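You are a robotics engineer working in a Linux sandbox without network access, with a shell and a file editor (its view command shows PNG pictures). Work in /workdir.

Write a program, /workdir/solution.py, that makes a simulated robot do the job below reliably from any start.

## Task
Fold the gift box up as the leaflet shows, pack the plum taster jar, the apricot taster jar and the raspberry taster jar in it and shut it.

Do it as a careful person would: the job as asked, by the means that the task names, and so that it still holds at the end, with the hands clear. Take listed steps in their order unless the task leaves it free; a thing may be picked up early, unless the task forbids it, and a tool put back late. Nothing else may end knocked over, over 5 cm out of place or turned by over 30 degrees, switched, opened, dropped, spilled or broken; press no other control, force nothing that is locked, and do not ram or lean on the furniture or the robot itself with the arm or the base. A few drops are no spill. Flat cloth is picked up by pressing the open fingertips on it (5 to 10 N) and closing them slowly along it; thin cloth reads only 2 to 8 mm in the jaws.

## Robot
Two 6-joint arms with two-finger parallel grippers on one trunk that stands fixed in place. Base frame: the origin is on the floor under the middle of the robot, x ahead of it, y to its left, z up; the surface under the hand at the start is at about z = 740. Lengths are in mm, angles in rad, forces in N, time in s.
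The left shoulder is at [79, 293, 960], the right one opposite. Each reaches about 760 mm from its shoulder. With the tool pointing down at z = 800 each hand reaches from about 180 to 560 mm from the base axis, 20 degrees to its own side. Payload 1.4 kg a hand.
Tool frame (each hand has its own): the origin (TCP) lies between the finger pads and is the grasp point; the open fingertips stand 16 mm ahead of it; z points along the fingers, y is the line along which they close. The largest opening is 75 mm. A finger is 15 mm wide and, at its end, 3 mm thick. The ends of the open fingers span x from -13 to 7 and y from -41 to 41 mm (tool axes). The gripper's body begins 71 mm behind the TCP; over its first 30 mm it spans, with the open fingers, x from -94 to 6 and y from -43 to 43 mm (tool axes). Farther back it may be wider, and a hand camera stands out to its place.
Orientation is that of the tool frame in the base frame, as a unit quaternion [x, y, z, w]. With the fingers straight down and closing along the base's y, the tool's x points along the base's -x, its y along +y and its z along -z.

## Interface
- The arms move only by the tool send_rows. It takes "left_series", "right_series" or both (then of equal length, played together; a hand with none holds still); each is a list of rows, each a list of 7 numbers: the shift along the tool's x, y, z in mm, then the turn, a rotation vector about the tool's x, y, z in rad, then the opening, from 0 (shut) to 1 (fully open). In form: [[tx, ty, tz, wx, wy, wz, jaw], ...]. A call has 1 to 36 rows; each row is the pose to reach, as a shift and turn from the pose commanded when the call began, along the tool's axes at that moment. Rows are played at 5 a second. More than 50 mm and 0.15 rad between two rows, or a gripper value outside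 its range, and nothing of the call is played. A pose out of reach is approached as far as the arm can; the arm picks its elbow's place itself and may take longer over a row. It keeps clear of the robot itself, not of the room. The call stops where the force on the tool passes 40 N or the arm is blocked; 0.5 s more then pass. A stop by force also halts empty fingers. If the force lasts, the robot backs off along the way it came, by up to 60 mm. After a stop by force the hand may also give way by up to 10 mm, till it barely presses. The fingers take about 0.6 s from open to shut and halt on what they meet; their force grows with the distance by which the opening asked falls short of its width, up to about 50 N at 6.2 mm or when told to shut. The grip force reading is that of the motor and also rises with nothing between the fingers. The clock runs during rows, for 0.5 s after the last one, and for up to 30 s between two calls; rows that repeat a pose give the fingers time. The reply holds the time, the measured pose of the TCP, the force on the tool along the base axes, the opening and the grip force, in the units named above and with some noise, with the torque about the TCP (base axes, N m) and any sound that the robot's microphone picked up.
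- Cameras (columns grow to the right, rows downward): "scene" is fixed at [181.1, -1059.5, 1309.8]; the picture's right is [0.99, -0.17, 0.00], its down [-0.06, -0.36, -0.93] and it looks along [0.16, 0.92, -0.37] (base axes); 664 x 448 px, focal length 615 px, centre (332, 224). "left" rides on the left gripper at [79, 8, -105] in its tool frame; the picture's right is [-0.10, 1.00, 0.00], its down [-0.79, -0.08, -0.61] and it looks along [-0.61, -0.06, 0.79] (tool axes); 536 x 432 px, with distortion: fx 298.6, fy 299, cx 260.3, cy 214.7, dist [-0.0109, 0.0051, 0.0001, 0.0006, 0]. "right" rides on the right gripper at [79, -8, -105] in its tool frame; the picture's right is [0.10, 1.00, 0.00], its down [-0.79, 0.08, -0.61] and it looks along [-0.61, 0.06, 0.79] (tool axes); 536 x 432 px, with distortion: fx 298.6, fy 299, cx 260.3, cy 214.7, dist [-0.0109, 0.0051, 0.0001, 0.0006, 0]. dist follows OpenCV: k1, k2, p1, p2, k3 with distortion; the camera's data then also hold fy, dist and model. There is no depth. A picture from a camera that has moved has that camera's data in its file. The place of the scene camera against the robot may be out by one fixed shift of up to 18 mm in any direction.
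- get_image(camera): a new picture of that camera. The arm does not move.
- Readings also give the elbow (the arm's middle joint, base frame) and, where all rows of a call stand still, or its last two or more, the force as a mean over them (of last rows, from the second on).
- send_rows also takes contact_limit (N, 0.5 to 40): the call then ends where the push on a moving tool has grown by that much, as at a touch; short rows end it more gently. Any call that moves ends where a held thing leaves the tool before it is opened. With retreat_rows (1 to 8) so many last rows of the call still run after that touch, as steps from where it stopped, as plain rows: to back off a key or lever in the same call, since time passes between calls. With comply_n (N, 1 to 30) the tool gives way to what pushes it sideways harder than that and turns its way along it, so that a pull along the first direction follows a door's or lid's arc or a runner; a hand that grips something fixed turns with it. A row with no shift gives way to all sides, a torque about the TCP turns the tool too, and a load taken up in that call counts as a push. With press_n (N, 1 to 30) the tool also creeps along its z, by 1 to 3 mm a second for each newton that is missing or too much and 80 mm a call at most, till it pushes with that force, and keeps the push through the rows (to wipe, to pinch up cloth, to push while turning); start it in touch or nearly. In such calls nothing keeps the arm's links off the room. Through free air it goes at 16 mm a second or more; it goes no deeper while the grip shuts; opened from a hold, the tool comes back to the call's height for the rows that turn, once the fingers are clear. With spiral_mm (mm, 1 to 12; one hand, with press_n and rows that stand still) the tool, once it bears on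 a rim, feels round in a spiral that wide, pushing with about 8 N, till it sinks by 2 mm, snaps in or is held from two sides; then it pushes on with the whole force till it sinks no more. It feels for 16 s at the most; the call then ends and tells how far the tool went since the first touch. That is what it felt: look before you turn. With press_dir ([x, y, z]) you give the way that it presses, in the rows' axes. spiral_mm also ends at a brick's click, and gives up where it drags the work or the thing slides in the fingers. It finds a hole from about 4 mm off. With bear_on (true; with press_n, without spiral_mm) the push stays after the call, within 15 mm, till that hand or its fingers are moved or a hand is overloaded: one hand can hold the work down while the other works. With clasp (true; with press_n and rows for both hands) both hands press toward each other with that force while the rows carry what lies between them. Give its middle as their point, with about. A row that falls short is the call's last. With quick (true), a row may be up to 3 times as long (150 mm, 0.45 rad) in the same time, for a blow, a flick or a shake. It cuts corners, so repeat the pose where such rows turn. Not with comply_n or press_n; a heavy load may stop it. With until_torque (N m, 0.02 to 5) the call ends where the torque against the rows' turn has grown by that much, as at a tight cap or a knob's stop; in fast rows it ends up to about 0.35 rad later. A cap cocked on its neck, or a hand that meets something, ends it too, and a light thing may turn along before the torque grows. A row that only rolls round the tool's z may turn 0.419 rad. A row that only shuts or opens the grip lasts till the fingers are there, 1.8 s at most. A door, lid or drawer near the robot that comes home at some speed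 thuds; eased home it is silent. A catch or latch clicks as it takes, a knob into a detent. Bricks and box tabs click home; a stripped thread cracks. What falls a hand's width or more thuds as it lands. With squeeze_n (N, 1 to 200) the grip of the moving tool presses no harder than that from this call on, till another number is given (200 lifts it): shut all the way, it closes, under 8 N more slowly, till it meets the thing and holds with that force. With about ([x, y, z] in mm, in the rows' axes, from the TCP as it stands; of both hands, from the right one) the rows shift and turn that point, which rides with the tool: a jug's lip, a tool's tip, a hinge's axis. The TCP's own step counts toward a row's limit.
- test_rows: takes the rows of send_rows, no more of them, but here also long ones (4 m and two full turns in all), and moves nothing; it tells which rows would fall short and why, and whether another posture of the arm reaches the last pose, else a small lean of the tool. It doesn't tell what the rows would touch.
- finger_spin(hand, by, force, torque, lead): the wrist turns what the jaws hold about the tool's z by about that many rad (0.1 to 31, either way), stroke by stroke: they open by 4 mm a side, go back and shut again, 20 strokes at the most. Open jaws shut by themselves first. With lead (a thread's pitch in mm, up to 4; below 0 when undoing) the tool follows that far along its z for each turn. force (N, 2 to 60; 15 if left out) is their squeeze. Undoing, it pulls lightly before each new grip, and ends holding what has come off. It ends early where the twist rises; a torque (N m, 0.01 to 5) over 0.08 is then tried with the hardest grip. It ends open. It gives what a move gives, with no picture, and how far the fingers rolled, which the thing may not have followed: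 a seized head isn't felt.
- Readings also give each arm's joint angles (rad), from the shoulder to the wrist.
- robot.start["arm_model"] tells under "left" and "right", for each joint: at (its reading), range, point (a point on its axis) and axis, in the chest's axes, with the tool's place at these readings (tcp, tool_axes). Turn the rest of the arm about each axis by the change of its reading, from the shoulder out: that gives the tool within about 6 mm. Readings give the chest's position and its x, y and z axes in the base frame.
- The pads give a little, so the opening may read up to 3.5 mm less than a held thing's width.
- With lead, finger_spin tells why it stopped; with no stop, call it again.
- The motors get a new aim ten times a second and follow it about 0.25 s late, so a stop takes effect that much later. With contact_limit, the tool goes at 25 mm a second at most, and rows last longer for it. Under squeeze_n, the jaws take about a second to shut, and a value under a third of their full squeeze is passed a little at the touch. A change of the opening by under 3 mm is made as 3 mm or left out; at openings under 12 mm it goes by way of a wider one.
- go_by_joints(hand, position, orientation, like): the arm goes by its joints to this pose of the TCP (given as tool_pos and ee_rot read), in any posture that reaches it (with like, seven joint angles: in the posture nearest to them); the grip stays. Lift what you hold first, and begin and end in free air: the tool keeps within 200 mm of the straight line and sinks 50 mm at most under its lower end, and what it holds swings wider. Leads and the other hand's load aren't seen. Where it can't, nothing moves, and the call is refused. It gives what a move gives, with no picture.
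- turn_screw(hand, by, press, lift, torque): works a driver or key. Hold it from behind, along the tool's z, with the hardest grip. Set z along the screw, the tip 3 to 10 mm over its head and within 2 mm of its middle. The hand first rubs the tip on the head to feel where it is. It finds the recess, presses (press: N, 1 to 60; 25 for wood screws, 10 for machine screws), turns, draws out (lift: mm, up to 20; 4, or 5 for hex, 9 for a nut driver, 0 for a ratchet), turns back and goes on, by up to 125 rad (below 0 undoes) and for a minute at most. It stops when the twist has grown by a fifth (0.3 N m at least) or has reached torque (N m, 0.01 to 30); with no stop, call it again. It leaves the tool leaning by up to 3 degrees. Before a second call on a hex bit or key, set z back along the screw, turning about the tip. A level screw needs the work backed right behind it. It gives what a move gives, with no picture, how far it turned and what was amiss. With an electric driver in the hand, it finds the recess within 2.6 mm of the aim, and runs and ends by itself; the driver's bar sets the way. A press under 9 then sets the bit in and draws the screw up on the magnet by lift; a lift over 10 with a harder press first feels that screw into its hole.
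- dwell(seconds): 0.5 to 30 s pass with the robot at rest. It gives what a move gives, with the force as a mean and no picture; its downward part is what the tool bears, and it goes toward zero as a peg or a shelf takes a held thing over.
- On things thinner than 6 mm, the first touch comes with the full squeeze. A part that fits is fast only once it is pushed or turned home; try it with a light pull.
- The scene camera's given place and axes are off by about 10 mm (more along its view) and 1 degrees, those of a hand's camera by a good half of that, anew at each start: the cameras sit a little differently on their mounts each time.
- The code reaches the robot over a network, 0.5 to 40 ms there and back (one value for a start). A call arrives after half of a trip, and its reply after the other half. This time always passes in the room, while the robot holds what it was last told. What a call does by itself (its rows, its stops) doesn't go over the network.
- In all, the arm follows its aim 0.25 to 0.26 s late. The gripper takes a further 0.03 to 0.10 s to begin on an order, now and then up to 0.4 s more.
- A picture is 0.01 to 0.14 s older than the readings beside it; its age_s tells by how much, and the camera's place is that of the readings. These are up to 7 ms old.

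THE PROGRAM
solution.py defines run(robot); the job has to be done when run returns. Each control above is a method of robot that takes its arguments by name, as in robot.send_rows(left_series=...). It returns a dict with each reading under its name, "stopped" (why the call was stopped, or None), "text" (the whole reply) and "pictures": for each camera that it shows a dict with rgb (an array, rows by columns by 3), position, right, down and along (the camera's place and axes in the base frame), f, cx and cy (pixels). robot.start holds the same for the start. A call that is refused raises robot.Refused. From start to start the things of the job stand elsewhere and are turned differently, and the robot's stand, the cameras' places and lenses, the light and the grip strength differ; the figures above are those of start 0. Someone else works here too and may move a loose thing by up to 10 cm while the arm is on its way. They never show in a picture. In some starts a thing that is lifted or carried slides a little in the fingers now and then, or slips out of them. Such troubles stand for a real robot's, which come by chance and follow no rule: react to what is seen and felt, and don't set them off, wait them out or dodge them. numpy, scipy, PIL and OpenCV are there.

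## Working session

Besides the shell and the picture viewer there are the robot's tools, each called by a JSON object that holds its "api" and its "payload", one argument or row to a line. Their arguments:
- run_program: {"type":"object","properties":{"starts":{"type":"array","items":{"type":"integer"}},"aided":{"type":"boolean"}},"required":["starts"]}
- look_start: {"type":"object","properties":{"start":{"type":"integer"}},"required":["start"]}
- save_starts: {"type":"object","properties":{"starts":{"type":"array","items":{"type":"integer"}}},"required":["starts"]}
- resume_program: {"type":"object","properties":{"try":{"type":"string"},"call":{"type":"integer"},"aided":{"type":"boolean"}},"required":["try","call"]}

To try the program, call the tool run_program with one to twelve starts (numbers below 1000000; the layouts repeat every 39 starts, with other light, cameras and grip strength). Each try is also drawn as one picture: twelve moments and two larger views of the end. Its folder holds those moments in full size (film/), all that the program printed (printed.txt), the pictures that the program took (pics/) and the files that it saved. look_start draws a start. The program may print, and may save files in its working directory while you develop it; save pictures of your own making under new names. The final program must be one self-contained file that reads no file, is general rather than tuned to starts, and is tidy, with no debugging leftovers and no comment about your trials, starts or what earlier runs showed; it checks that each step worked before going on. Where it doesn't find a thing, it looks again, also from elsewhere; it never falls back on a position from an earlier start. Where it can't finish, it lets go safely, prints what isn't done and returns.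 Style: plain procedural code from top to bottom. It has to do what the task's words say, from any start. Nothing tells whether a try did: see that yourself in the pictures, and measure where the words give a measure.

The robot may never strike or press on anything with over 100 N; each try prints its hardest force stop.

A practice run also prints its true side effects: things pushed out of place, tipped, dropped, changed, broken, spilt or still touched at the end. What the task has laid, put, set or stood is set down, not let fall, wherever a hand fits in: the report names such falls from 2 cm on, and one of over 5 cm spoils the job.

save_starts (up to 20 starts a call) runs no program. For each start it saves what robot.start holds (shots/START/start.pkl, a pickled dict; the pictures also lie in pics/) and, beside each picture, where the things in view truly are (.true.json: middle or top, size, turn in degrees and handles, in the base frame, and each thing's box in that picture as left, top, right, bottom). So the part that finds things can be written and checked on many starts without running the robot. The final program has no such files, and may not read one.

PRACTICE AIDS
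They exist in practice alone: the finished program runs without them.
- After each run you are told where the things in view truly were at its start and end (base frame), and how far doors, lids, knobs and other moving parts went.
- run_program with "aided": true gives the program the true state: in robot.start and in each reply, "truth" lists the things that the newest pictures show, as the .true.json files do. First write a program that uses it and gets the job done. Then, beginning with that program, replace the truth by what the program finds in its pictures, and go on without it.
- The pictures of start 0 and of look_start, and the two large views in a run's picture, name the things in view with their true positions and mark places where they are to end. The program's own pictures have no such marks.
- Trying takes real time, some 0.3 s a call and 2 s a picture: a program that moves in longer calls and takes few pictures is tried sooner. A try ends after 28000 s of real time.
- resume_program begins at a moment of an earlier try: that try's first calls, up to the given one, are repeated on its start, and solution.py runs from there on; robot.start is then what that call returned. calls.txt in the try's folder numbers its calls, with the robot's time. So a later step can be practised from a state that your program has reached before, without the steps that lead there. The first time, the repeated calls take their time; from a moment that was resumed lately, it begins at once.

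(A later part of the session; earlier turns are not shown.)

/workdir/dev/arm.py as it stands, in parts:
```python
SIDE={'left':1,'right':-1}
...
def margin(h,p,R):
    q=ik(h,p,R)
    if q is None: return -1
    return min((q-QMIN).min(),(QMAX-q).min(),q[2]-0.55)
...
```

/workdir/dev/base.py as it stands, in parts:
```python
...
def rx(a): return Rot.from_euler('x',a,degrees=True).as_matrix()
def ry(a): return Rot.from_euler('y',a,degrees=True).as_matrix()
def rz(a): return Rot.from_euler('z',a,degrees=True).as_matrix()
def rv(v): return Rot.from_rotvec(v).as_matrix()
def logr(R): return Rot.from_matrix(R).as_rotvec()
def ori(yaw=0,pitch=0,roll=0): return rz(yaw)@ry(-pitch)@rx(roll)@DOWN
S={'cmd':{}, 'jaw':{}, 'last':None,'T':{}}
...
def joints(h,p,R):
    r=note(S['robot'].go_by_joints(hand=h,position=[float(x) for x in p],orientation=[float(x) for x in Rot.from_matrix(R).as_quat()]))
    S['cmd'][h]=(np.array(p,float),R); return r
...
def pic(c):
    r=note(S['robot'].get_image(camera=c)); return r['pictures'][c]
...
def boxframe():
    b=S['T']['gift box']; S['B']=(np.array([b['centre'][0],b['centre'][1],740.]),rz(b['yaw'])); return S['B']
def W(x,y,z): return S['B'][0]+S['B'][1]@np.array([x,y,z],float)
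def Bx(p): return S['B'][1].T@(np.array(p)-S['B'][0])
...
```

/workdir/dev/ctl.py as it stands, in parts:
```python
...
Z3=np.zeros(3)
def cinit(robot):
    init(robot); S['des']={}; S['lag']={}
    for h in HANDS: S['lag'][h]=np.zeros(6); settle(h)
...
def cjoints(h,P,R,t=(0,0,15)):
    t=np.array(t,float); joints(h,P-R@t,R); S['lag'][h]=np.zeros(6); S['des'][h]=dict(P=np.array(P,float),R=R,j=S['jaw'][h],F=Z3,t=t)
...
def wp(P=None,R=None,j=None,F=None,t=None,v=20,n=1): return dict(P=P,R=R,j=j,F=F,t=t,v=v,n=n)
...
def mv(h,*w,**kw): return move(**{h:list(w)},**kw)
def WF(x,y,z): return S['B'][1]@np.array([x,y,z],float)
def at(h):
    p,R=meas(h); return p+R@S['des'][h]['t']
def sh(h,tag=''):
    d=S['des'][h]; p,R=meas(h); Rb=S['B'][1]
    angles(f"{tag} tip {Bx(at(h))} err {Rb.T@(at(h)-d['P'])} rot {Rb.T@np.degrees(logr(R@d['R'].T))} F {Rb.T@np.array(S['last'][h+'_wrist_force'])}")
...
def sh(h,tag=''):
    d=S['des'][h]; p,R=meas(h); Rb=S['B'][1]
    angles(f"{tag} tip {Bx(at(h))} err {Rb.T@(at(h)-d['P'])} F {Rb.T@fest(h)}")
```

View /workdir/t.png

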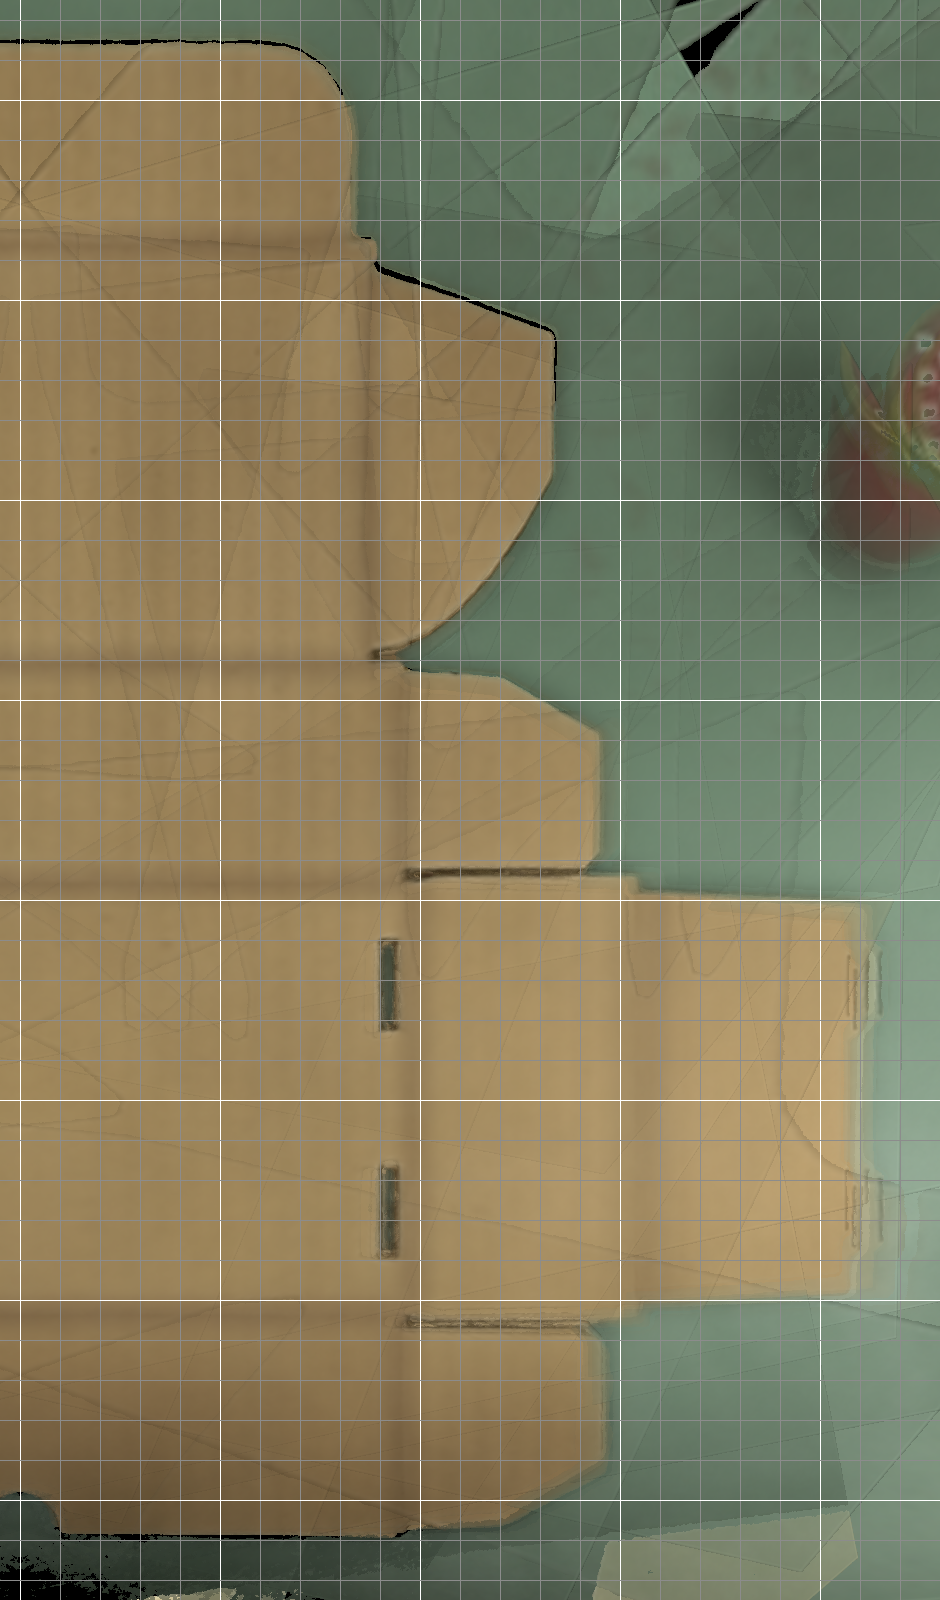

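```bash
cd /workdir && python3 -c "
import json
for t in json.load(open('shots/0/pics/000_scene.true.json'))['things']: print({k:v for k,v in t.items() if k!='box'})
" ; cat dev/e8.py; cat runs/016_start0/printed.txt | head -60; cat dev/truepose.json | head -c 3000
```

```text
{'name': 'gift box', 'centre': [316.0, -24.0, 741.0], 'size': [196.0, 108.0, 3.0], 'yaw': -96.0, 'tilt': 0, 'foot_top_z': [740.0, 743.0]}
{'name': 'plum taster jar', 'centre': [383.0, 301.0, 758.0], 'size': [43.0, 43.0, 37.0], 'yaw': 151.0, 'tilt': 0, 'foot_top_z': [740.0, 777.0]}
{'name': 'gift box inside', 'top': [320.0, -24.0, 743.0], 'size': [152.0, 81.0], 'yaw': -96.0}
{'name': 'apricot taster jar', 'centre': [292.0, 261.0, 758.0], 'size': [43.0, 43.0, 37.0], 'yaw': 42.0, 'tilt': 0, 'foot_top_z': [740.0, 777.0]}
{'name': 'raspberry taster jar', 'centre': [445.0, -259.0, 758.0], 'size': [43.0, 43.0, 37.0], 'yaw': -2.0, 'tilt': 0, 'foot_top_z': [740.0, 777.0]}
{'name': 'gift box left inner wall', 'centre': [336.0, 163.0, 741.0], 'handles': [[339.0, 182.0, 741.0]], 'moves': 'turns', 'axis': [0.99, -0.11, 0.0], 'pivot': [334.0, 136.0, 741.0], 'now': 0.0, 'shut_open': [90.0, 0.0]}
{'name': 'gift box left wall top', 'centre': [333.0, 132.0, 741.0], 'moves': 'turns', 'axis': [0.99, -0.11, 0.0], 'pivot': [333.0, 129.0, 741.0], 'now': 0.0, 'shut_open': [90.0, 0.0]}
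{'name': 'gift box right outer wall', 'centre': [303.0, -149.0, 741.0], 'moves': 'turns', 'axis': [-0.99, 0.11, 0.0], 'pivot': [306.0, -121.0, 741.0], 'now': -0.0, 'shut_open': [90.0, 0.0]}
{'name': 'gift box left outer wall', 'centre': [330.0, 102.0, 741.0], 'moves': 'turns', 'axis': [0.99, -0.11, 0.0], 'pivot': [327.0, 74.0, 741.0], 'now': -0.0, 'shut_open': [90.0, 0.0]}
{'name': 'gift box back wall', 'centre': [397.0, -32.0, 741.0], 'moves': 'turns', 'axis': [-0.11, -0.99, 0.0], 'pivot': [370.0, -29.0, 741.0], 'now': -0.0, 'shut_open': [90.0, 0.0]}
{'name': 'gift box right back ear', 'centre': [383.0, -150.0, 741.0], 'handles': [[377.0, -168.0, 741.0]], 'moves': 'turns', 'axis': [-0.99, 0.11, 0.0], 'pivot': [388.0, -127.0, 741.0], 'now': 0.0, 'shut_open': [90.0, 0.0]}
{'name': 'gift box right wall top', 'centre': [299.0, -179.0, 741.0], 'moves': 'turns', 'axis': [-0.99, 0.11, 0.0], 'pivot': [300.0, -176.0, 741.0], 'now': 0.0, 'shut_open': [90.0, 0.0]}
{'name': 'gift box left back ear', 'centre': [409.0, 86.0, 741.0], 'handles': [[407.0, 104.0, 741.0]], 'moves': 'turns', 'axis': [0.99, -0.11, 0.0], 'pivot': [408.0, 62.0, 741.0], 'now': 0.0, 'shut_open': [90.0, 0.0]}
{'name': 'gift box front wall', 'centre': [235.0, -15.0, 741.0], 'moves': 'turns', 'axis': [0.11, 0.99, 0.0], 'pivot': [263.0, -18.0, 741.0], 'now': 0.0, 'shut_open': [90.0, 0.0]}
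{'name': 'gift box right front ear', 'centre': [224.0, -133.0, 741.0], 'handles': [[226.0, -151.0, 741.0]], 'moves': 'turns', 'axis': [-0.99, 0.11, 0.0], 'pivot': [224.0, -109.0, 741.0], 'now': -0.0, 'shut_open': [90.0, 0.0]}
{'name': 'gift box right inner wall', 'centre': [296.0, -210.0, 741.0], 'handles': [[294.0, -229.0, 741.0]], 'moves': 'turns', 'axis': [-0.99, 0.11, 0.0], 'pivot': [299.0, -183.0, 741.0], 'now': 0.0, 'shut_open': [90.0, 0.0]}
def edge():
    T=S['T'];a=np.radians(np.cumsum([T['gift box right '+n]['now'] for n in ('outer wall','wall top','inner wall')]))
    return float(np.sin(a)@[55,7,54])
def run(robot):
    cinit(robot); boxframe()
    cjoints('right',W(230,0,120),WR(0,0,0)); cjoints('left',W(-50,0,120),WR(0,0,-30))
    move(left=[wp(W(-50,0,20),j=0),wp(W(-50,0,3),v=6),wp(F=(0,0,-25))])
    for roll,j,N,v in [(0,0,4,2),(0,0,8,2),(10,0,4,2),(0,.5,4,2),(10,.5,4,2),(20,.5,4,2),(10,.5,8,2),(10,.5,4,7),(30,.5,4,2)]:
        t=(0,-j*37.5,15)
        if j and roll<5: roll=5
        mv('right',wp(W(220,0,20),WR(0,0,roll),j,Z3,t),wp(W(220,0,1),v=5),wp(F=(0,0,-1)))
        z=Bx(at('right'))[2]
        mv('right',wp(W(210,0,z),v=3),wp(F=WF(-N,0,-1),n=2))
        x,_,z=Bx(at('right')); s=f'{roll,j,N,v} x {x:.1f} z {z:.1f}'
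        if N==4 and v==2: pic('right')
        for dz in [7,14]:
            mv('right',wp(W(x,0,z+dz),v=v,F=WF(-N,0,0.5))); s+=f' | tip {Bx(at("right"))[2]-z:.1f} edge {edge():.1f} Fz {fest("right")[2]:.1f}'
        note(robot.dwell(seconds=3)); s+=f' | 3s {edge():.1f}'
        mv('right',wp(F=Z3),wp(W(230,0,20))); print(s,'rest',round(edge(),1))
 tip [207.4   0.5   1.3] err [-2.6  0.5  0.3] F [-4.6  0.  -0.8] [316.0, -24.0, 741.0] -96.0 0 
 tip [207.1   1.   10.6] err [-0.9  1.   0.6] F [-4.9 -0.  -0.6] [316.0, -23.0, 741.0] -96.0 0 row=2.7 rwt=2.0 riw=1.7
 tip [205.6   1.   20.8] err [-0.4  1.   0.8] F [-5.1 -0.  -0.9] [316.0, -23.0, 741.0] -96.0 0 row=4.5 rwt=5.4 riw=4.9
 tip [202.8   1.   29. ] err [-0.2  1.   1. ] F [-5.1  0.  -1.2] [316.0, -23.0, 741.0] -96.0 0 row=4.9 rwt=9.4 riw=8.9
 tip [198.5   0.9  37.2] err [1.5 0.9 1.2] F [-5.5  0.  -1.8] [316.0, -23.0, 741.0] -96.0 0 row=5.2 rwt=13.9 riw=13.4
 tip [194.9   0.9  42.8] err [9.9 0.9 0.8] F [-5.4 -0.4 -1.9] [316.0, -23.0, 741.0] -96.0 0 row=5.4 rwt=18.1 riw=14.7
 tip [184.9   0.3  46.7] err [14.9  0.3  1.7] F [-6.4 -0.7 -3.1] [316.0, -23.0, 741.0] -96.0 0 rwt=34.8 riw=17.0
 tip [169.5   0.2  54.3] err [14.5  0.2  9.3] F [-7.2 -0.6 -9.8] [316.0, -23.0, 741.0] -96.0 0 rwt=30.8 riw=40.3
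   rel [316.0, -23.0, 741.0] -96.0 0 rwt=14.2 riw=18.6
STOP stopped in row 3 (right hand): the held thing left the tool; the commanded pose is now the
(135, 42) tip [215.3  -2.5   5.3] err [0. 0. 0.] F [0.1 0.3 1.2] [316.0, -24.0, 742.0] -96.0 0 rwt=11.4 riw=14.1
   rel [316.0, -24.0, 741.0] -96.0 0 row=1.3 rwt=16.3 riw=20.8
   5s [316.0, -24.0, 741.0] -96.0 0 row=1.4 rwt=16.3 riw=20.8
(110, 42) tip [120.   -1.   40.6] err [10.  -1.  -1.4] F [-3.1 -0.5 -0.4] [316.0, -20.0, 741.0] -96.0 0 row=10.5 rwt=87.9 riw=42.1
   rel [316.0, -20.0, 741.0] -96.0 0 rwt=42.6 riw=21.2
   5s [316.0, -20.0, 741.0] -96.0 0 rwt=42.6 riw=21.2
(90, 42) tip [90.9 -0.1 42.7] err [ 0.9 -0.1  0.7] F [-1.5 -0.  -0.6] [316.0, -19.0, 741.0] -96.0 0 row=1.1 rwt=56.2 riw=20.3
   rel [316.0, -20.0, 741.0] -96.0 0 rwt=18.2 riw=9.8
   5s [316.0, -20.0, 741.0] -96.0 0 rwt=17.7 riw=9.9
(70, 40) tip [67.8  2.  40.1] err [-2.2  2.   0.1] F [-0.7 -0.2  0.3] [316.0, -19.0, 741.0] -96.0 0 row=1.1 rwt=51.9 riw=20.3
   rel [316.0, -20.0, 741.0] -96.0 0 rwt=17.9 riw=9.3
   5s [316.0, -20.0, 741.0] -96.0 0 rwt=17.9 riw=9.3
(50, 25) tip [45.2  2.5 26.7] err [-4.8  2.5  1.7] F [-0.3 -0.3  0. ] [317.0, -19.0, 741.0] -97.0 0 row=1.0 rwt=50.7 riw=20.3
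   rel [317.0, -19.0, 741.0] -96.0 0 rwt=18.2 riw=9.4
   5s [317.0, -19.0, 741.0] -96.0 0 rwt=18.3 riw=9.5
{"0": [316.28162223295874, -23.529194818574513, -1.6788653014655701], "1": [333.0796390137905, -15.178605737388501, 0.33765191281438534], "2": [416.9730296462069, -24.408130060698426, -1.0565187503572855], "3": [295.32956747974754, 101.60825971678949, -1.8616828497552738], "4": [389.69219705019555, -98.22422381178883, -1.3394659323142493], "5": [291.4093632983901, 10.853126205097848, -0.4584925235179025], "6": [480.70121516350105, -28.25985258518608, -2.0485132890676336], "7": [334.8922296164803, 66.32928108296649, -1.5591584093760082], "8": [518.8231840161752, -66.63595016645647, 0.26106782864147876], "9": [427.7283846523813, -72.98227160656856, -1.5406208560206864], "10": [369.4501486289914, -12.512441706451904, -1.6316826643685445], "11": [385.01056417506607, 102.75443409815989, 1.1083531778075497], "12": [565.241169725623, -59.368839135724485, 2.003646164582317], "13": [434.98873747342225, -145.83407182485612, 1.9009966928531727], "14": [452.5341379712154, 107.35431789797701, 0.5824978996660346], "15": [334.48615994014347, -58.12838320168335, -1.7832078322996079], "16": [370.84173960441393, 76.68562984791438, -1.1062967542721305], "17": [344.975278137942, -6.61885870092506, -0.9608713251394161], "18": [455.62830716793275, -60.143832448175566, -0.4417603996786563], "19": [471.20912262111506, 158.54081358874618, -1.8224761881707532], "20": [501.92431436148416, -102.0152518866816, 1.8354433456690304], "21": [384.112105070742, -78.99723419203676, -1.5089787914102586], "22": [264.2411415286552, 16.86353231192123, -2.1186639552558626], "23": [467.2055525562313, 42.525406289888515, -2.1936848708716896], "24": [447.693389150807, 77.88760289353075, -2.2459153855137868],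 "25": [298.09092841516315, 155.80326834588112, 2.625312796429321], "26": [472.8794597921868, -19.16797133161966, 3.0445516865910967], "27": [314.76516516128504, 80.35279786529232, -1.488400332107667], "28": [513.6617039739002, 70.6081520859807, 1.5930267007617391], "29": [366.02674984355616, -143.48928784464036, -0.24918118389767865], "30": [419.20062821242436, -2.1545194601666537, -0.4214195660334093], "31": [385.41999552529956, 100.68786324419165, -2.1575570193213665], "32": [354.77371762667485, 1.6333655519100247, -1.1309584116888147], "33": [394.0177904653366, -64.35995616910047, -1.722268103795649], "34": [369.75630292060015, 187.41774129308433, -1.5250823293712308], "35": [474.87532185733676, -42.94654901101404, 2.1429976746907586], "36": [497.0668838456278, 71.77535110423756, -3.1287940155621197], "37": [341.83256444081735, 42.055248914819394, -0.19162056159049898], "38": [486.9960305498457, -98.60853289370087, 1.015596820847097]}
```

View /workdir/m0.png

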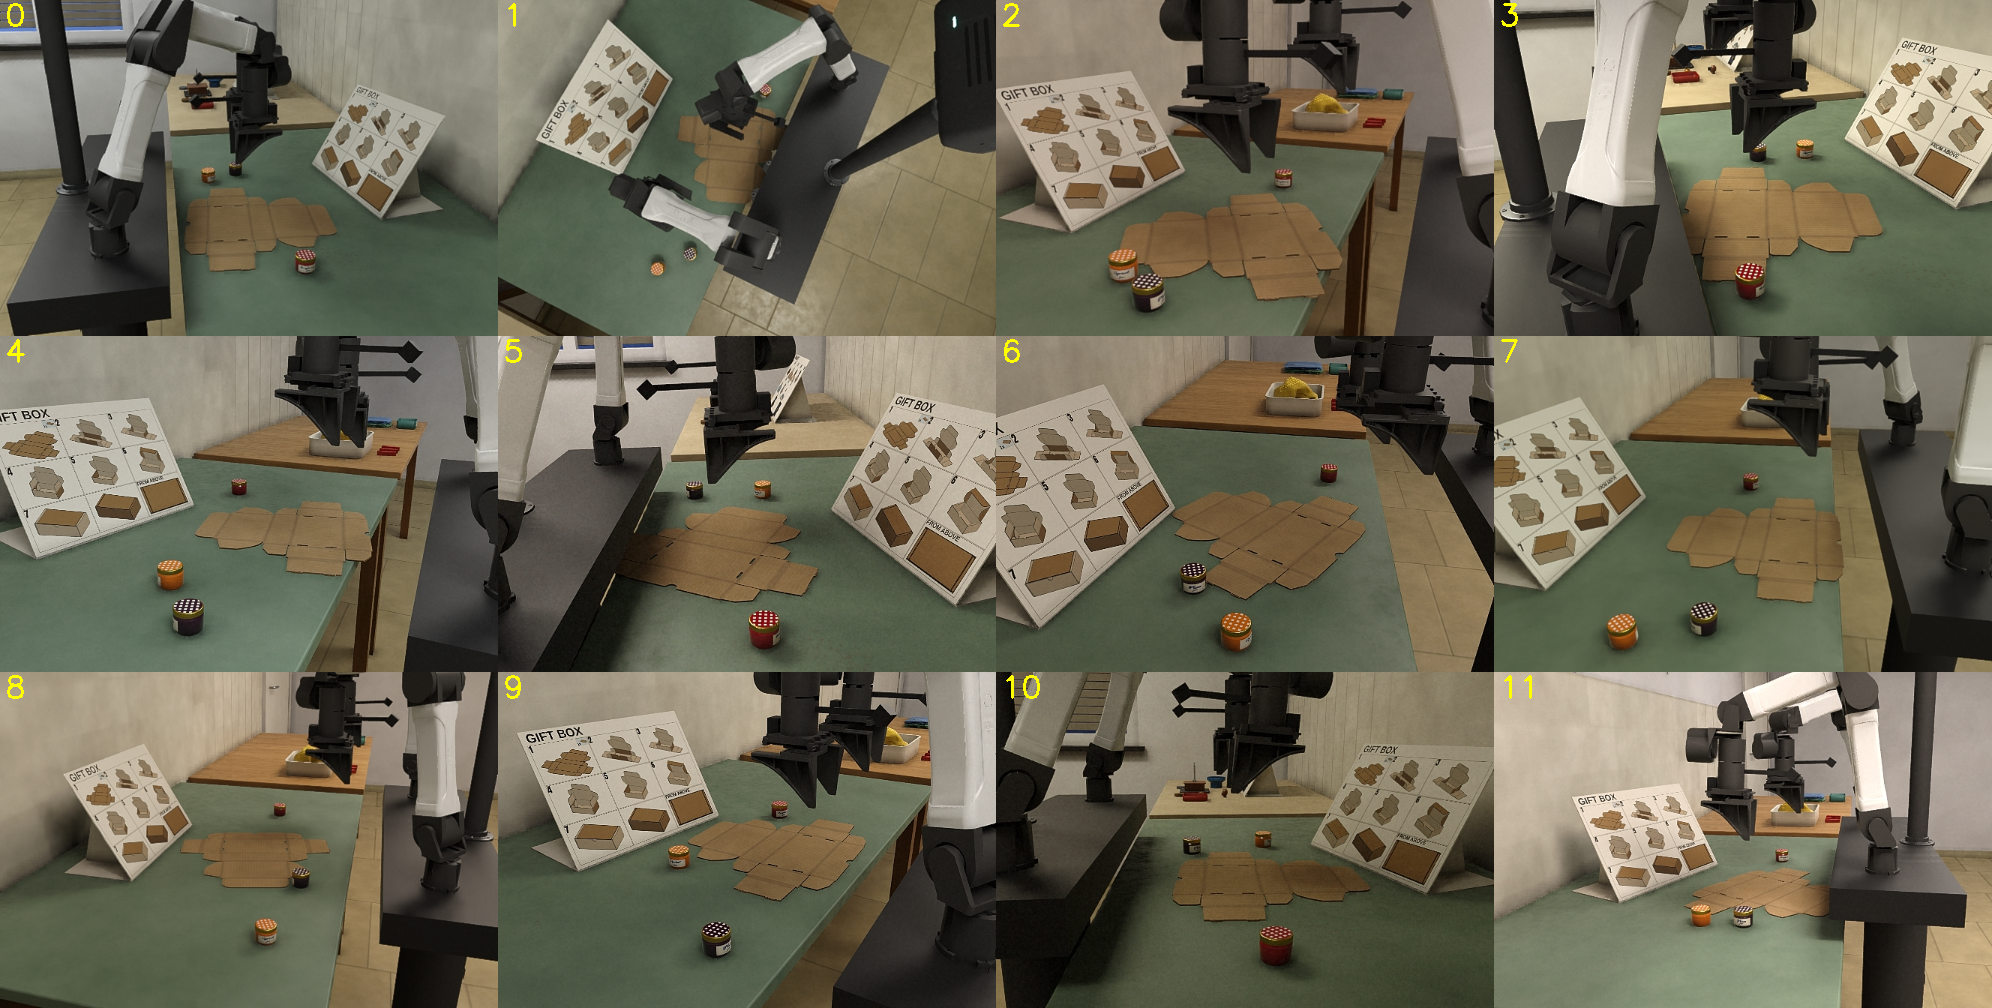

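```bash
cd /workdir && cat >> dev/ctl.py <<'EOF'
def O(yaw=0,lx=0,ly=0): return S['B'][1]@rx(ly)@ry(-lx)@ori(90+yaw)
def sc(a): return np.sin(np.radians(a)),np.cos(np.radians(a))
def ang(n): return S['T']['gift box '+n]['now']
def reframe():
    """box frame from the pivots of the true hinges"""
    T=S['T']; b=T['gift box']; S['B']=(np.array([b['centre'][0],b['centre'][1],740.]),rz(b['yaw']))
def hold(h,P,R,j=1,N=20,up=40):
    mv(h,wp(P+[0,0,up],R,j,Z3,(0,0,15),v=35),wp(P+[0,0,10],v=15),wp(P+[0,0,1],v=5),wp(F=(0,0,-N)))
def unhold(h,up=40):
    mv(h,wp(F=Z3),wp(S['des'][h]['P']+[0,0,up],v=25))
EOF
cat > dev/e10.py <<'EOF'
def run(robot):
    cinit(robot); boxframe()
    cjoints('right',W(50,-125,100),O(90,0,10)); cjoints('left',W(-55,85,100),O(0,0,0))
    hold('left',W(-55,85,3),O(0,0,0),1,22); sh('left','hold')
    h='right'
    mv(h,wp(W(50,-122,15),j=0,v=25),wp(W(50,-122,1),v=5),wp(F=(0,0,-1)))
    z=Bx(at(h))[2]
    mv(h,wp(W(50,-110,z),v=3),wp(F=WF(0,5,-1),n=2)); sh(h,'push')
    y=Bx(at(h))[1]; r=54-y
    for a0,a1 in [(0,10),(10,20),(20,30),(30,40)]:
        w=[]
        for a in np.linspace(a0,a1,8)[1:]:
            s,c=sc(a); w.append(wp(W(50,54-r*c,z+r*s),F=WF(0,5*c+1.2*s,-5*s+1.2*c)))
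        mv(h,*w); sh(h,f'lift {a1}')
    pic('scene')
    s,c=sc(40)
    mv(h,wp(F=Z3,n=2),wp(W(50,-135,z+r*s))); sh(h,'rel')
    mv(h,wp(W(50,-130,8),O(90,0,30)),wp(W(50,-92,8),v=10)); sh(h,'under')
    unhold('left'); sh(h,'unheld')
    mv('left',wp(W(-60,25,60),O(0,20,0)))
    hold('left',W(-60,25,3),O(0,20,0),.6,15); sh('left','hold2'); pic('scene')
    for amax in (90,130,150,170):
        w=[]
        for a in np.arange(30,amax+1,10):
            s,c=sc(a); w.append(wp(W(60,-54-42*c-4*s,1.5+42*s-4*c),O(90,0,max(0,30-(a-30)/2)),F=WF(0,4*s,4*c)))
        mv(h,*w); sh(h,f'fold {amax}')
        mv(h,wp(F=Z3),wp(W(60,-30,80),O(90)),wp(W(60,-125,70))); sh(h,'  rest')
        mv(h,wp(W(60,-120,15),O(90,0,30)))
    pic('scene')
EOF
./mk arm ctl e10
```

```text
(no output)
```

{"api": "run_program", "payload": {
  "starts": [10],
  "aided": true
}}

```text
start 10: the program ran to its end; ended at 52 s after 29 calls; force stops 0; side effects: gift box is still touched; picture: runs/017_start10/film.png
truly, at the start (base frame, mm): gift box middle [369.0, -13.0, 741.0], turned -93.0 degrees; plum taster jar middle [291.0, 211.0, 758.0], turned 40.0 degrees; gift box inside top [373.0, -13.0, 743.0], turned -93.0 degrees; apricot taster jar middle [475.0, 266.0, 758.0], turned 54.0 degrees; raspberry taster jar middle [398.0, -356.0, 758.0], turned 122.0 degrees; gift box right wall top middle [360.0, -169.0, 741.0], turned to 0.0 degrees (shut 90.0, open 0.0); gift box right inner wall middle [358.0, -199.0, 741.0], turned to 0.0 degrees (shut 90.0, open 0.0); gift box left inner wall middle [381.0, 174.0, 741.0], turned to 0.0 degrees (shut 90.0, open 0.0); gift box right outer wall middle [362.0, -138.0, 741.0], turned to -0.0 degrees (shut 90.0, open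 0.0); gift box left wall top middle [379.0, 144.0, 741.0], turned to 0.0 degrees (shut 90.0, open 0.0); gift box left outer wall middle [377.0, 113.0, 741.0], turned to -0.0 degrees (shut 90.0, open 0.0); gift box right front ear middle [282.0, -126.0, 741.0], turned to -0.0 degrees (shut 90.0, open 0.0); gift box left front ear middle [297.0, 111.0, 741.0], turned to -0.0 degrees (shut 90.0, open 0.0); gift box right back ear middle [442.0, -136.0, 741.0], turned to 0.0 degrees (shut 90.0, open 0.0); gift box left back ear middle [457.0, 101.0, 741.0], turned to 0.0 degrees (shut 90.0, open 0.0); gift box right lid wing middle [525.0, -129.0, 741.0], turned to 0.0 degrees (shut 90.0, open 0.0)
truly, at the end (base frame, mm): gift box middle [370.0, -13.0, 741.0], turned -93.0 degrees; plum taster jar middle [291.0, 211.0, 758.0], turned 40.0 degrees; gift box inside top [374.0, -14.0, 743.0], turned -93.0 degrees; apricot taster jar middle [475.0, 266.0, 758.0], turned 54.0 degrees; raspberry taster jar middle [398.0, -356.0, 758.0], turned 122.0 degrees; gift box left outer wall middle [377.0, 112.0, 742.0], turned to 0.0 degrees (shut 90.0, open 0.0); gift box left back ear middle [456.0, 101.0, 742.0], turned to 0.1 degrees (shut 90.0, open 0.0); gift box left wall top middle [378.0, 143.0, 742.0], turned to -0.0 degrees (shut 90.0, open 0.0); gift box back wall middle [452.0, -18.0, 742.0], turned to 0.1 degrees (shut 90.0, open 0.0); gift box left front ear middle [296.0, 109.0, 742.0], turned to 0.0 degrees (shut 90.0, open 0.0); gift box left inner wall middle [380.0, 174.0, 742.0], turned to -0.0 degrees (shut 90.0, open 0.0); gift box front wall middle [289.0, -9.0, 742.0], turned to 0.0 degrees (shut 90.0, open 0.0); gift box right front ear middle [284.0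, -127.0, 742.0], turned to 0.0 degrees (shut 90.0, open 0.0); gift box left lid wing middle [538.0, 85.0, 742.0], turned to 0.1 degrees (shut 90.0, open 0.0); gift box lid middle [531.0, -22.0, 742.0], turned to 0.0 degrees (shut 90.0, open 0.0); gift box right back ear middle [444.0, -136.0, 742.0], turned to 0.1 degrees (shut 90.0, open 0.0)
truly, parts that move: gift box right wall top turns from 90 (shut) to 0 (open) degrees: 0 at the start, 0 to 0 on the way, -0 at the end; gift box right inner wall turns from 90 (shut) to 0 (open) degrees: 0 at the start, 0 to 0 on the way, -0 at the end; gift box left inner wall turns from 90 (shut) to 0 (open) degrees: 0 at the start, 0 to 0 on the way, -0 at the end; gift box right outer wall turns from 90 (shut) to 0 (open) degrees: -0 at the start, -0 to -0 on the way, -0 at the end; gift box left wall top turns from 90 (shut) to 0 (open) degrees: 0 at the start, 0 to 0 on the way, -0 at the end; gift box left outer wall turns from 90 (shut) to 0 (open) degrees: -0 at the start, -0 to -0 on the way, 0 at the end; gift box right front ear turns from 90 (shut) to 0 (open) degrees: -0 at the start, -0 to -0 on the way, 0 at the end; gift box left front ear turns from 90 (shut) to 0 (open) degrees: -0 at the start, -0 to -0 on the way, 0 at the end
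hold tip [-56.2  84.    0.8] err [-1.2 -1.  -3.2] F [ -0.4  -0.3 -21.1] [369.0, -13.0, 742.0] -93.0 0 
push tip [  55.  -116.6    5.1] err [ 5.  -6.6  0.6] F [-0.3  6.5 -2.5] [370.0, -13.0, 741.0] -93.0 0 
lift 10 tip [ 40.3 -88.6  40.5] err [-9.7 25.4  6.4] F [0.2 0.2 1.1] [370.0, -13.0, 742.0] -93.0 0 
SHORT right row 7 (row 7: the arm would meet the other arm; short by 7.0 mm and 0.0 rad)
lift 20 tip [ 41.3 -83.8  61.2] err [-8.7 22.6 -1.5] F [ 0.5 -1.1  4.2] [370.0, -13.0, 742.0] -93.0 0 
SHORT right row 1 (row 1: the arm would meet the other arm; short by 4.0 mm and 0.0 rad)
lift 30 tip [ 41.2 -83.6  61.4] err [ -8.8  10.1 -28.4] F [ 2.1 -5.4 15.6] [370.0, -13.0, 742.0] -93.0 0 
SHORT right row 1 (row 1: the arm would meet the other arm; short by 4.0 mm and 0.0 rad)
lift 40 tip [ 41.2 -83.6  61.4] err [ -8.8  -6.9 -52.7] F [ 4.  -8.3 23.7] [370.0, -13.0, 742.0] -93.0 0 
rel tip [  47.2 -163.7   59. ] err [ -2.8 -28.7 -55.1] F [ 2.5 -6.  31.3] [370.0, -13.0, 742.0] -93.0 0 
SHORT right row 1 (row 1: the arm would meet the robot's body; short by 16.0 mm and 0.035 rad)
under tip [  45.8 -163.3   54.7] err [ -4.2 -71.3  46.7] F [ -0.6  33.3 -58.3] [370.0, -13.0, 742.0] -93.0 0 
unheld tip [  46.3 -163.3   54.6] err [ -3.7 -71.3  46.6] F [ -0.5  33.3 -58.2] [370.0, -13.0, 742.0] -93.0 0 
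hold2 tip [-63.7  23.5  10.1] err [-3.7 -1.5  6.1] F [  1.7   0.1 -18. ] [370.0, -13.0, 741.0] -93.0 0 
fold 90 tip [ 51.5 -94.2  75.9] err [ -8.5 -36.2  32.4] F [  2.4  12.  -21.2] [370.0, -13.0, 741.0] -93.0 0 
  rest tip [  59.4 -176.3  124.2] err [ -0.6 -51.3  54.2] F [  2.9   6.8 -38.5] [370.0, -13.0, 741.0] -93.0 0 
SHORT right row 4 (row 4: the arm would meet the robot's body; short by 4.0 mm and 0.035 rad)
fold 130 tip [ 53.5 -79.5  54.9] err [ -6.5 -49.4  18.6] F [  3.1  13.8 -19.9] [370.0, -13.0, 741.0] -93.0 0 
  rest tip [  60.3 -165.8  136.7] err [  0.3 -40.8  66.7] F [  5.5   0.6 -52.9] [370.0, -13.0, 741.0] -93.0 0 
fold 150 tip [ 54.4 -80.8  42.8] err [ -5.6 -61.2  16.9] F [  3.5  13.6 -19.3] [370.0, -13.0, 741.0] -93.0 0 
  rest tip [  60.3 -165.5  135.9] err [  0.3 -40.5  65.9] F [  5.4   0.8 -52.4] [370.0, -13.0, 741.0] -93.0 0 
fold 170 tip [ 56.4 -88.6  30.6] err [ -3.6 -75.3  17.9] F [  4.   13.2 -19.2] [370.0, -13.0, 741.0] -93.0 0 
  rest tip [  59.7 -166.   135.6] err [ -0.3 -41.   65.6] F [  5.3   1.1 -51.9] [370.0, -13.0, 741.0] -93.0 0
```

```bash
cd /workdir && cat > dev/e11.py <<'EOF'
def rowsto(h,poses):
    p0,R0=S['cmd'][h]
    return [[*map(float,R0.T@(p-p0)),*map(float,logr(R0.T@R)),0.5] for p,R in poses]
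def run(robot):
    cinit(robot)
    t=time.time()
    r=robot.test_rows(left_series=rowsto('left',[(np.array([350,100,900.]),ori(0)),(np.array([350,50,900.]),ori(0)),(np.array([350,0,900.]),ori(0)),(np.array([350,100,900.]),ori(0)),(np.array([350,-50,900.]),ori(0))]),right_series=rowsto('right',[(np.array([350,-50,900.]),ori(0))]*5))
    print(r, time.time()-t)
    r=robot.test_rows(left_series=rowsto('left',[(np.array([350,100,760.]),ori(0)),(np.array([100,100,760.]),ori(0)),(np.array([350,100,760.]),ori(0)),(np.array([100,200,760.]),ori(0))]))
    print(r, time.time()-t)
    r=robot.test_rows(left_series=rowsto('left',[(np.array([350,100,760.]),ori(0))]))
    print(r, time.time()-t)
    print(robot.start['arm_model']['left'])
    print(robot.start.keys())
EOF
./mk arm ctl e11
```

```text
(no output)
```

{"api": "run_program", "payload": {
  "starts": [10],
  "aided": true
}}

```text
start 10: the program ran to its end; ended at 0 s after 3 calls; force stops 0; side effects: none; picture: runs/018_start10/film.png
truly, at the start (base frame, mm): gift box middle [369.0, -13.0, 741.0], turned -93.0 degrees; plum taster jar middle [291.0, 211.0, 758.0], turned 40.0 degrees; gift box inside top [373.0, -13.0, 743.0], turned -93.0 degrees; apricot taster jar middle [475.0, 266.0, 758.0], turned 54.0 degrees; raspberry taster jar middle [398.0, -356.0, 758.0], turned 122.0 degrees; gift box right wall top middle [360.0, -169.0, 741.0], turned to 0.0 degrees (shut 90.0, open 0.0); gift box right inner wall middle [358.0, -199.0, 741.0], turned to 0.0 degrees (shut 90.0, open 0.0); gift box left inner wall middle [381.0, 174.0, 741.0], turned to 0.0 degrees (shut 90.0, open 0.0); gift box right outer wall middle [362.0, -138.0, 741.0], turned to -0.0 degrees (shut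 90.0, open 0.0); gift box left wall top middle [379.0, 144.0, 741.0], turned to 0.0 degrees (shut 90.0, open 0.0); gift box left outer wall middle [377.0, 113.0, 741.0], turned to -0.0 degrees (shut 90.0, open 0.0); gift box right front ear middle [282.0, -126.0, 741.0], turned to -0.0 degrees (shut 90.0, open 0.0); gift box left front ear middle [297.0, 111.0, 741.0], turned to -0.0 degrees (shut 90.0, open 0.0); gift box right back ear middle [442.0, -136.0, 741.0], turned to 0.0 degrees (shut 90.0, open 0.0); gift box left back ear middle [457.0, 101.0, 741.0], turned to 0.0 degrees (shut 90.0, open 0.0); gift box right lid wing middle [525.0, -129.0, 741.0], turned to 0.0 degrees (shut 90.0, open 0.0)
truly, at the end (base frame, mm): gift box middle [369.0, -13.0, 741.0], turned -93.0 degrees; plum taster jar middle [291.0, 211.0, 758.0], turned 40.0 degrees; gift box inside top [373.0, -13.0, 743.0], turned -93.0 degrees; apricot taster jar middle [475.0, 266.0, 758.0], turned 54.0 degrees; raspberry taster jar middle [398.0, -356.0, 758.0], turned 122.0 degrees; gift box right wall top middle [360.0, -169.0, 741.0], turned to 0.0 degrees (shut 90.0, open 0.0); gift box right inner wall middle [358.0, -199.0, 741.0], turned to 0.0 degrees (shut 90.0, open 0.0); gift box left inner wall middle [381.0, 174.0, 741.0], turned to 0.0 degrees (shut 90.0, open 0.0); gift box right outer wall middle [362.0, -138.0, 741.0], turned to -0.0 degrees (shut 90.0, open 0.0); gift box left wall top middle [379.0, 144.0, 741.0], turned to 0.0 degrees (shut 90.0, open 0.0); gift box left outer wall middle [377.0, 113.0, 741.0], turned to -0.0 degrees (shut 90.0, open 0.0); gift box right front ear middle [282.0, -126.0, 741.0], turned to -0.0 degrees (shut 90.0, open 0.0); gift box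 left front ear middle [297.0, 111.0, 741.0], turned to -0.0 degrees (shut 90.0, open 0.0); gift box right back ear middle [442.0, -136.0, 741.0], turned to 0.0 degrees (shut 90.0, open 0.0); gift box left back ear middle [457.0, 101.0, 741.0], turned to 0.0 degrees (shut 90.0, open 0.0); gift box right lid wing middle [525.0, -129.0, 741.0], turned to 0.0 degrees (shut 90.0, open 0.0)
truly, parts that move: gift box right wall top turns from 90 (shut) to 0 (open) degrees: 0 at the start, 0 to 0 on the way, 0 at the end; gift box right inner wall turns from 90 (shut) to 0 (open) degrees: 0 at the start, 0 to 0 on the way, 0 at the end; gift box left inner wall turns from 90 (shut) to 0 (open) degrees: 0 at the start, 0 to 0 on the way, 0 at the end; gift box right outer wall turns from 90 (shut) to 0 (open) degrees: -0 at the start, -0 to -0 on the way, -0 at the end; gift box left wall top turns from 90 (shut) to 0 (open) degrees: 0 at the start, 0 to 0 on the way, 0 at the end; gift box left outer wall turns from 90 (shut) to 0 (open) degrees: -0 at the start, -0 to -0 on the way, -0 at the end; gift box right front ear turns from 90 (shut) to 0 (open) degrees: -0 at the start, -0 to -0 on the way, -0 at the end; gift box left front ear turns from 90 (shut) to 0 (open) degrees: -0 at the start, -0 to -0 on the way, -0 at the end
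.0, 741.0], 'now': 0.0, 'shut_open': [90.0, 0.0]}, {'name': 'gift box left outer wall', 'centre': [377.0, 113.0, 741.0], 'moves': 'turns', 'axis': [1.0, -0.06, 0.0], 'pivot': [375.0, 86.0, 741.0], 'now': -0.0, 'shut_open': [90.0, 0.0]}, {'name': 'gift box right front ear', 'centre': [282.0, -126.0, 741.0], 'handles': [[285.0, -145.0, 741.0]], 'moves': 'turns', 'axis': [-1.0, 0.06, 0.0], 'pivot': [282.0, -102.0, 741.0], 'now': -0.0, 'shut_open': [90.0, 0.0]}, {'name': 'gift box left front ear', 'centre': [297.0, 111.0, 741.0], 'handles': [[302.0, 129.0, 741.0]], 'moves': 'turns', 'axis': [1.0, -0.06, 0.0], 'pivot': [293.0, 87.0, 741.0], 'now': -0.0, 'shut_open': [90.0, 0.0]}, {'name': 'gift box right back ear', 'centre': [442.0, -136.0, 741.0], 'handles': [[437.0, -154.0, 741.0]], 'moves': 'turns', 'axis': [-1.0, 0.06, 0.0], 'pivot': [446.0, -112.0, 741.0], 'now': 0.0, 'shut_open': [90.0, 0.0]}, {'name': 'gift box left back ear', 'centre': [457.0, 101.0, 741.0], 'handles': [[454.0, 120.0, 741.0]], 'moves': 'turns', 'axis': [1.0, -0.06, 0.0], 'pivot': [457.0, 77.0, 741.0], 'now': 0.0, 'shut_open': [90.0, 0.0]}, {'name': 'gift box right lid wing', 'centre': [525.0, -129.0, 741.0], 'handles': [[535.0, -148.0, 741.0]], 'moves': 'turns', 'axis': [-1.0, 0.06, 0.0], 'pivot': [524.0, -109.0, 741.0], 'now': 0.0, 'shut_open': [90.0, 0.0]}], 'pictures': {}} 0.8547945022583008
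{'at': [0.34592, 0.3255, 0.0, 1.54776, 1.26292, 1.57725, 0.34435], 'range': [[-2.58309, 3.01942], [-1.53589, 2.05949], [0.0, 0.0], [0.03491, 3.05433], [-1.53589, 1.53589], [0.03491, 3.10669], [-2.05949, 2.05949]], 'point': [[60.0, 300.0, -40.9], [78.8, 293.2, 0.0], [78.8, 293.2, 0.0], [158.2, 264.6, 250.1], [395.1, 179.2, 234.4], [432.6, 165.7, 160.6], [395.7, 179.2, 125.1]], 'axis': [[0.0, 0.0, -1.0], [0.3391, 0.9407, 0.0], [0.0, 0.0, 0.0], [0.3391, 0.9407, 0.0], [0.3391, 0.9407, 0.0], [0.9407, -0.3391, 0.0053], [-0.0071, -0.0042, 1.0]], 'slides': [False, False, False, False, False, False, False], 'tcp': [352.6, 179.8, -6.2], 'tool_axes': [[-1.0, 0.0016, -0.0071], [0.0015, 1.0, 0.0042], [0.0071, 0.0042, -1.0]]}
dict_keys(['stopped', 'text', 'time', 'left_tool_pos', 'left_ee_rot', 'left_wrist_force', 'left_moment', 'left_opening', 'left_finger_force', 'left_joint angles', 'left_elbow', 'right_tool_pos', 'right_ee_rot', 'right_wrist_force', 'right_moment', 'right_opening', 'right_finger_force', 'right_joint angles', 'right_elbow', 'chest position', 'chest axes', 'truth', 'pictures', 'arm_model'])
```

View /workdir/runs/017_start10/film.png

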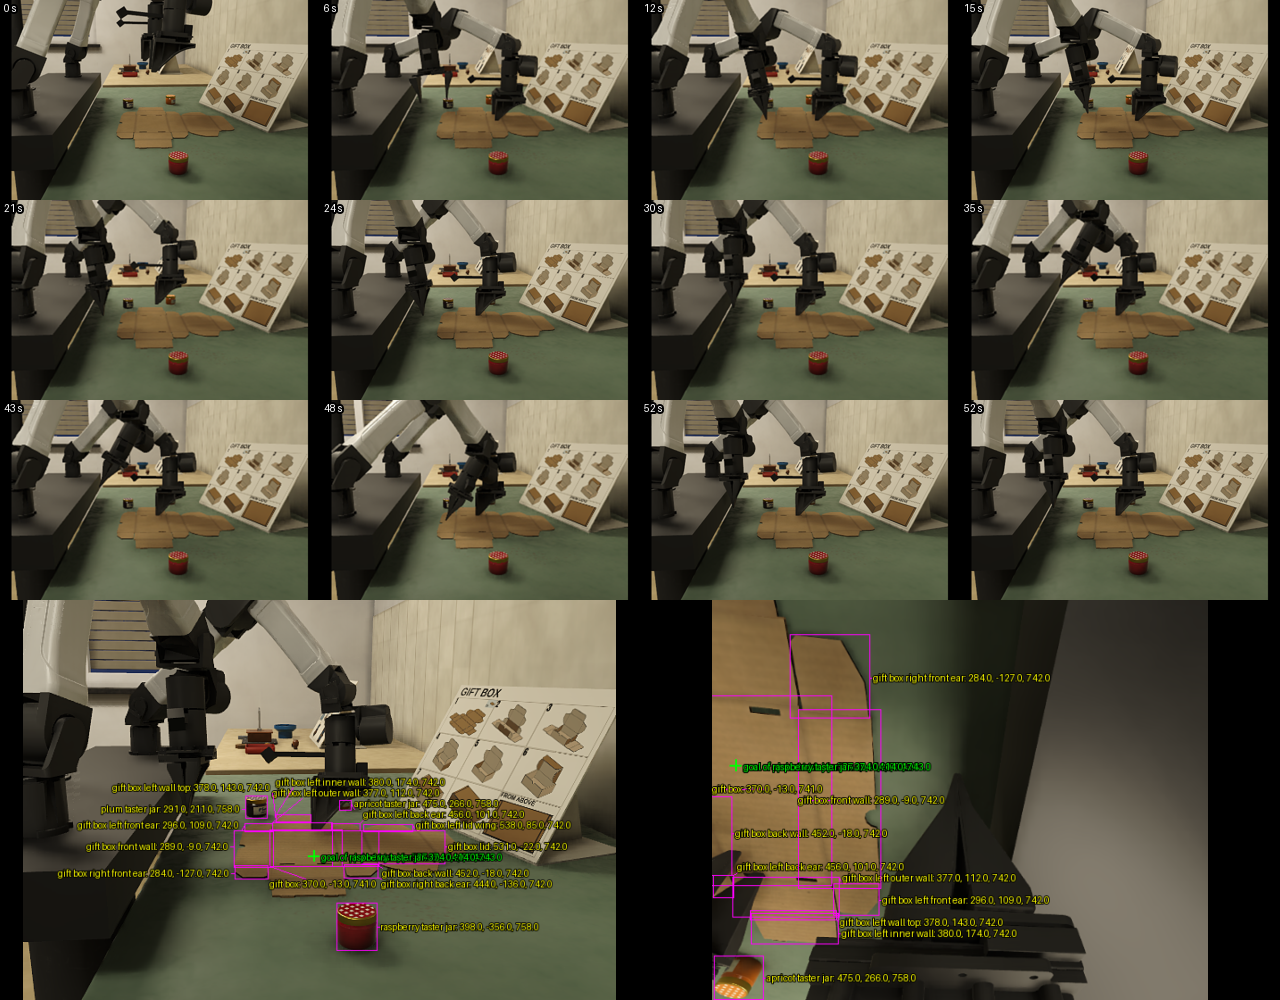

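```bash
cd /workdir && python3 - <<'EOF'
import re
s=open('runs/018_start10/printed.txt').read()
for l in s.splitlines()[:3]: print(re.sub(r"'truth': \[.*\], 'pictures'","",l)[:1500],'\n')
EOF
```

```text
{'stopped': None, 'text': 'left hand would fall short: row 2, 3, 4, 5 (row 2: the arm would meet the other arm; short by 49.0 mm and 0.0 rad; no clear posture reaches the last pose from here; it does with the tool turned by [-0.262, 0.0, 0.0] rad about the base axes)', 'left hand would fall short': 'row 2, 3, 4, 5 (row 2: the arm would meet the other arm; short by 49.0 mm and 0.0 rad; no clear posture reaches the last pose from here; it does with the tool turned by [-0.262, 0.0, 0.0] rad about the base axes)', : {}} 0.3412621021270752 

{'stopped': None, 'text': "left hand would fall short: row 2, 3, 4 (row 2: the arm would meet the robot's body; short by 71.0 mm and 0.0 rad; no clear posture reaches the last pose from here)", 'left hand would fall short': "row 2, 3, 4 (row 2: the arm would meet the robot's body; short by 71.0 mm and 0.0 rad; no clear posture reaches the last pose from here)", : {}} 0.7634105682373047 

{'stopped': None, 'text': 'every row is in reach', 'every row is in reach': '', : {}} 0.8547945022583008 
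```

```bash
cd /workdir && cat > dev/e11.py <<'EOF'
import re
def rowsto(h,poses):
    p0,R0=S['cmd'][h]
    return [[*map(float,R0.T@(p-p0)),*map(float,logr(R0.T@R)),j] for p,R,j in poses]
def rnd(h,g):
    s=SIDE[h]
    l=g.uniform(0,45)*g.choice([0,1,1,1]); d=g.uniform(0,2*np.pi)
    return rv(np.radians(l)*np.array([np.cos(d),np.sin(d),0]))@ori(-s*g.choice([g.uniform(-60,150),0,90]))
def run(robot):
    cinit(robot); g=np.random.default_rng(1); D=[]
    joints('left',[300,280,900],ori(0)); joints('right',[300,-280,900],ori(0))
    t0=time.time()
    while len(D)<1500 and time.time()-t0<480:
        body=len(D)%5==0
        h,o=('left','right') if g.random()<.5 else ('right','left'); s=SIDE[h]
        R=rnd(h,g); Ro=rnd(o,g); j=float(g.choice([0,1])); jo=float(g.choice([0,1]))
        if body:
            a=np.array([340,s*g.uniform(0,250),g.uniform(755,900)]); b=a+[-250,0,0]; po,Ro=S['cmd'][o]
        else:
            po=np.array([g.uniform(280,460),-s*g.uniform(-20,120),g.uniform(755,900)])
            b=po+[g.uniform(-160,160),-s*40,0]; b[2]=g.uniform(755,900); a=b+[0,s*330,0]
        if margin(o,po,Ro)<.05 or margin(h,a,R)<.05 or margin(h,(a+b)/2,R)<.05: continue
        r=robot.test_rows(**{h+'_series':rowsto(h,[(a,R,j),(a,R,j),(b,R,j)]),o+'_series':rowsto(o,[(*S['cmd'][o],jo),(po,Ro,jo),(po,Ro,jo)])})
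        D.append((h,a,b,R,j,po,Ro,jo,r['text']))
    pickle.dump(D,open('coll.pkl','wb')); print(len(D))
EOF
./mk arm ctl e11
```

```text
(no output)
```

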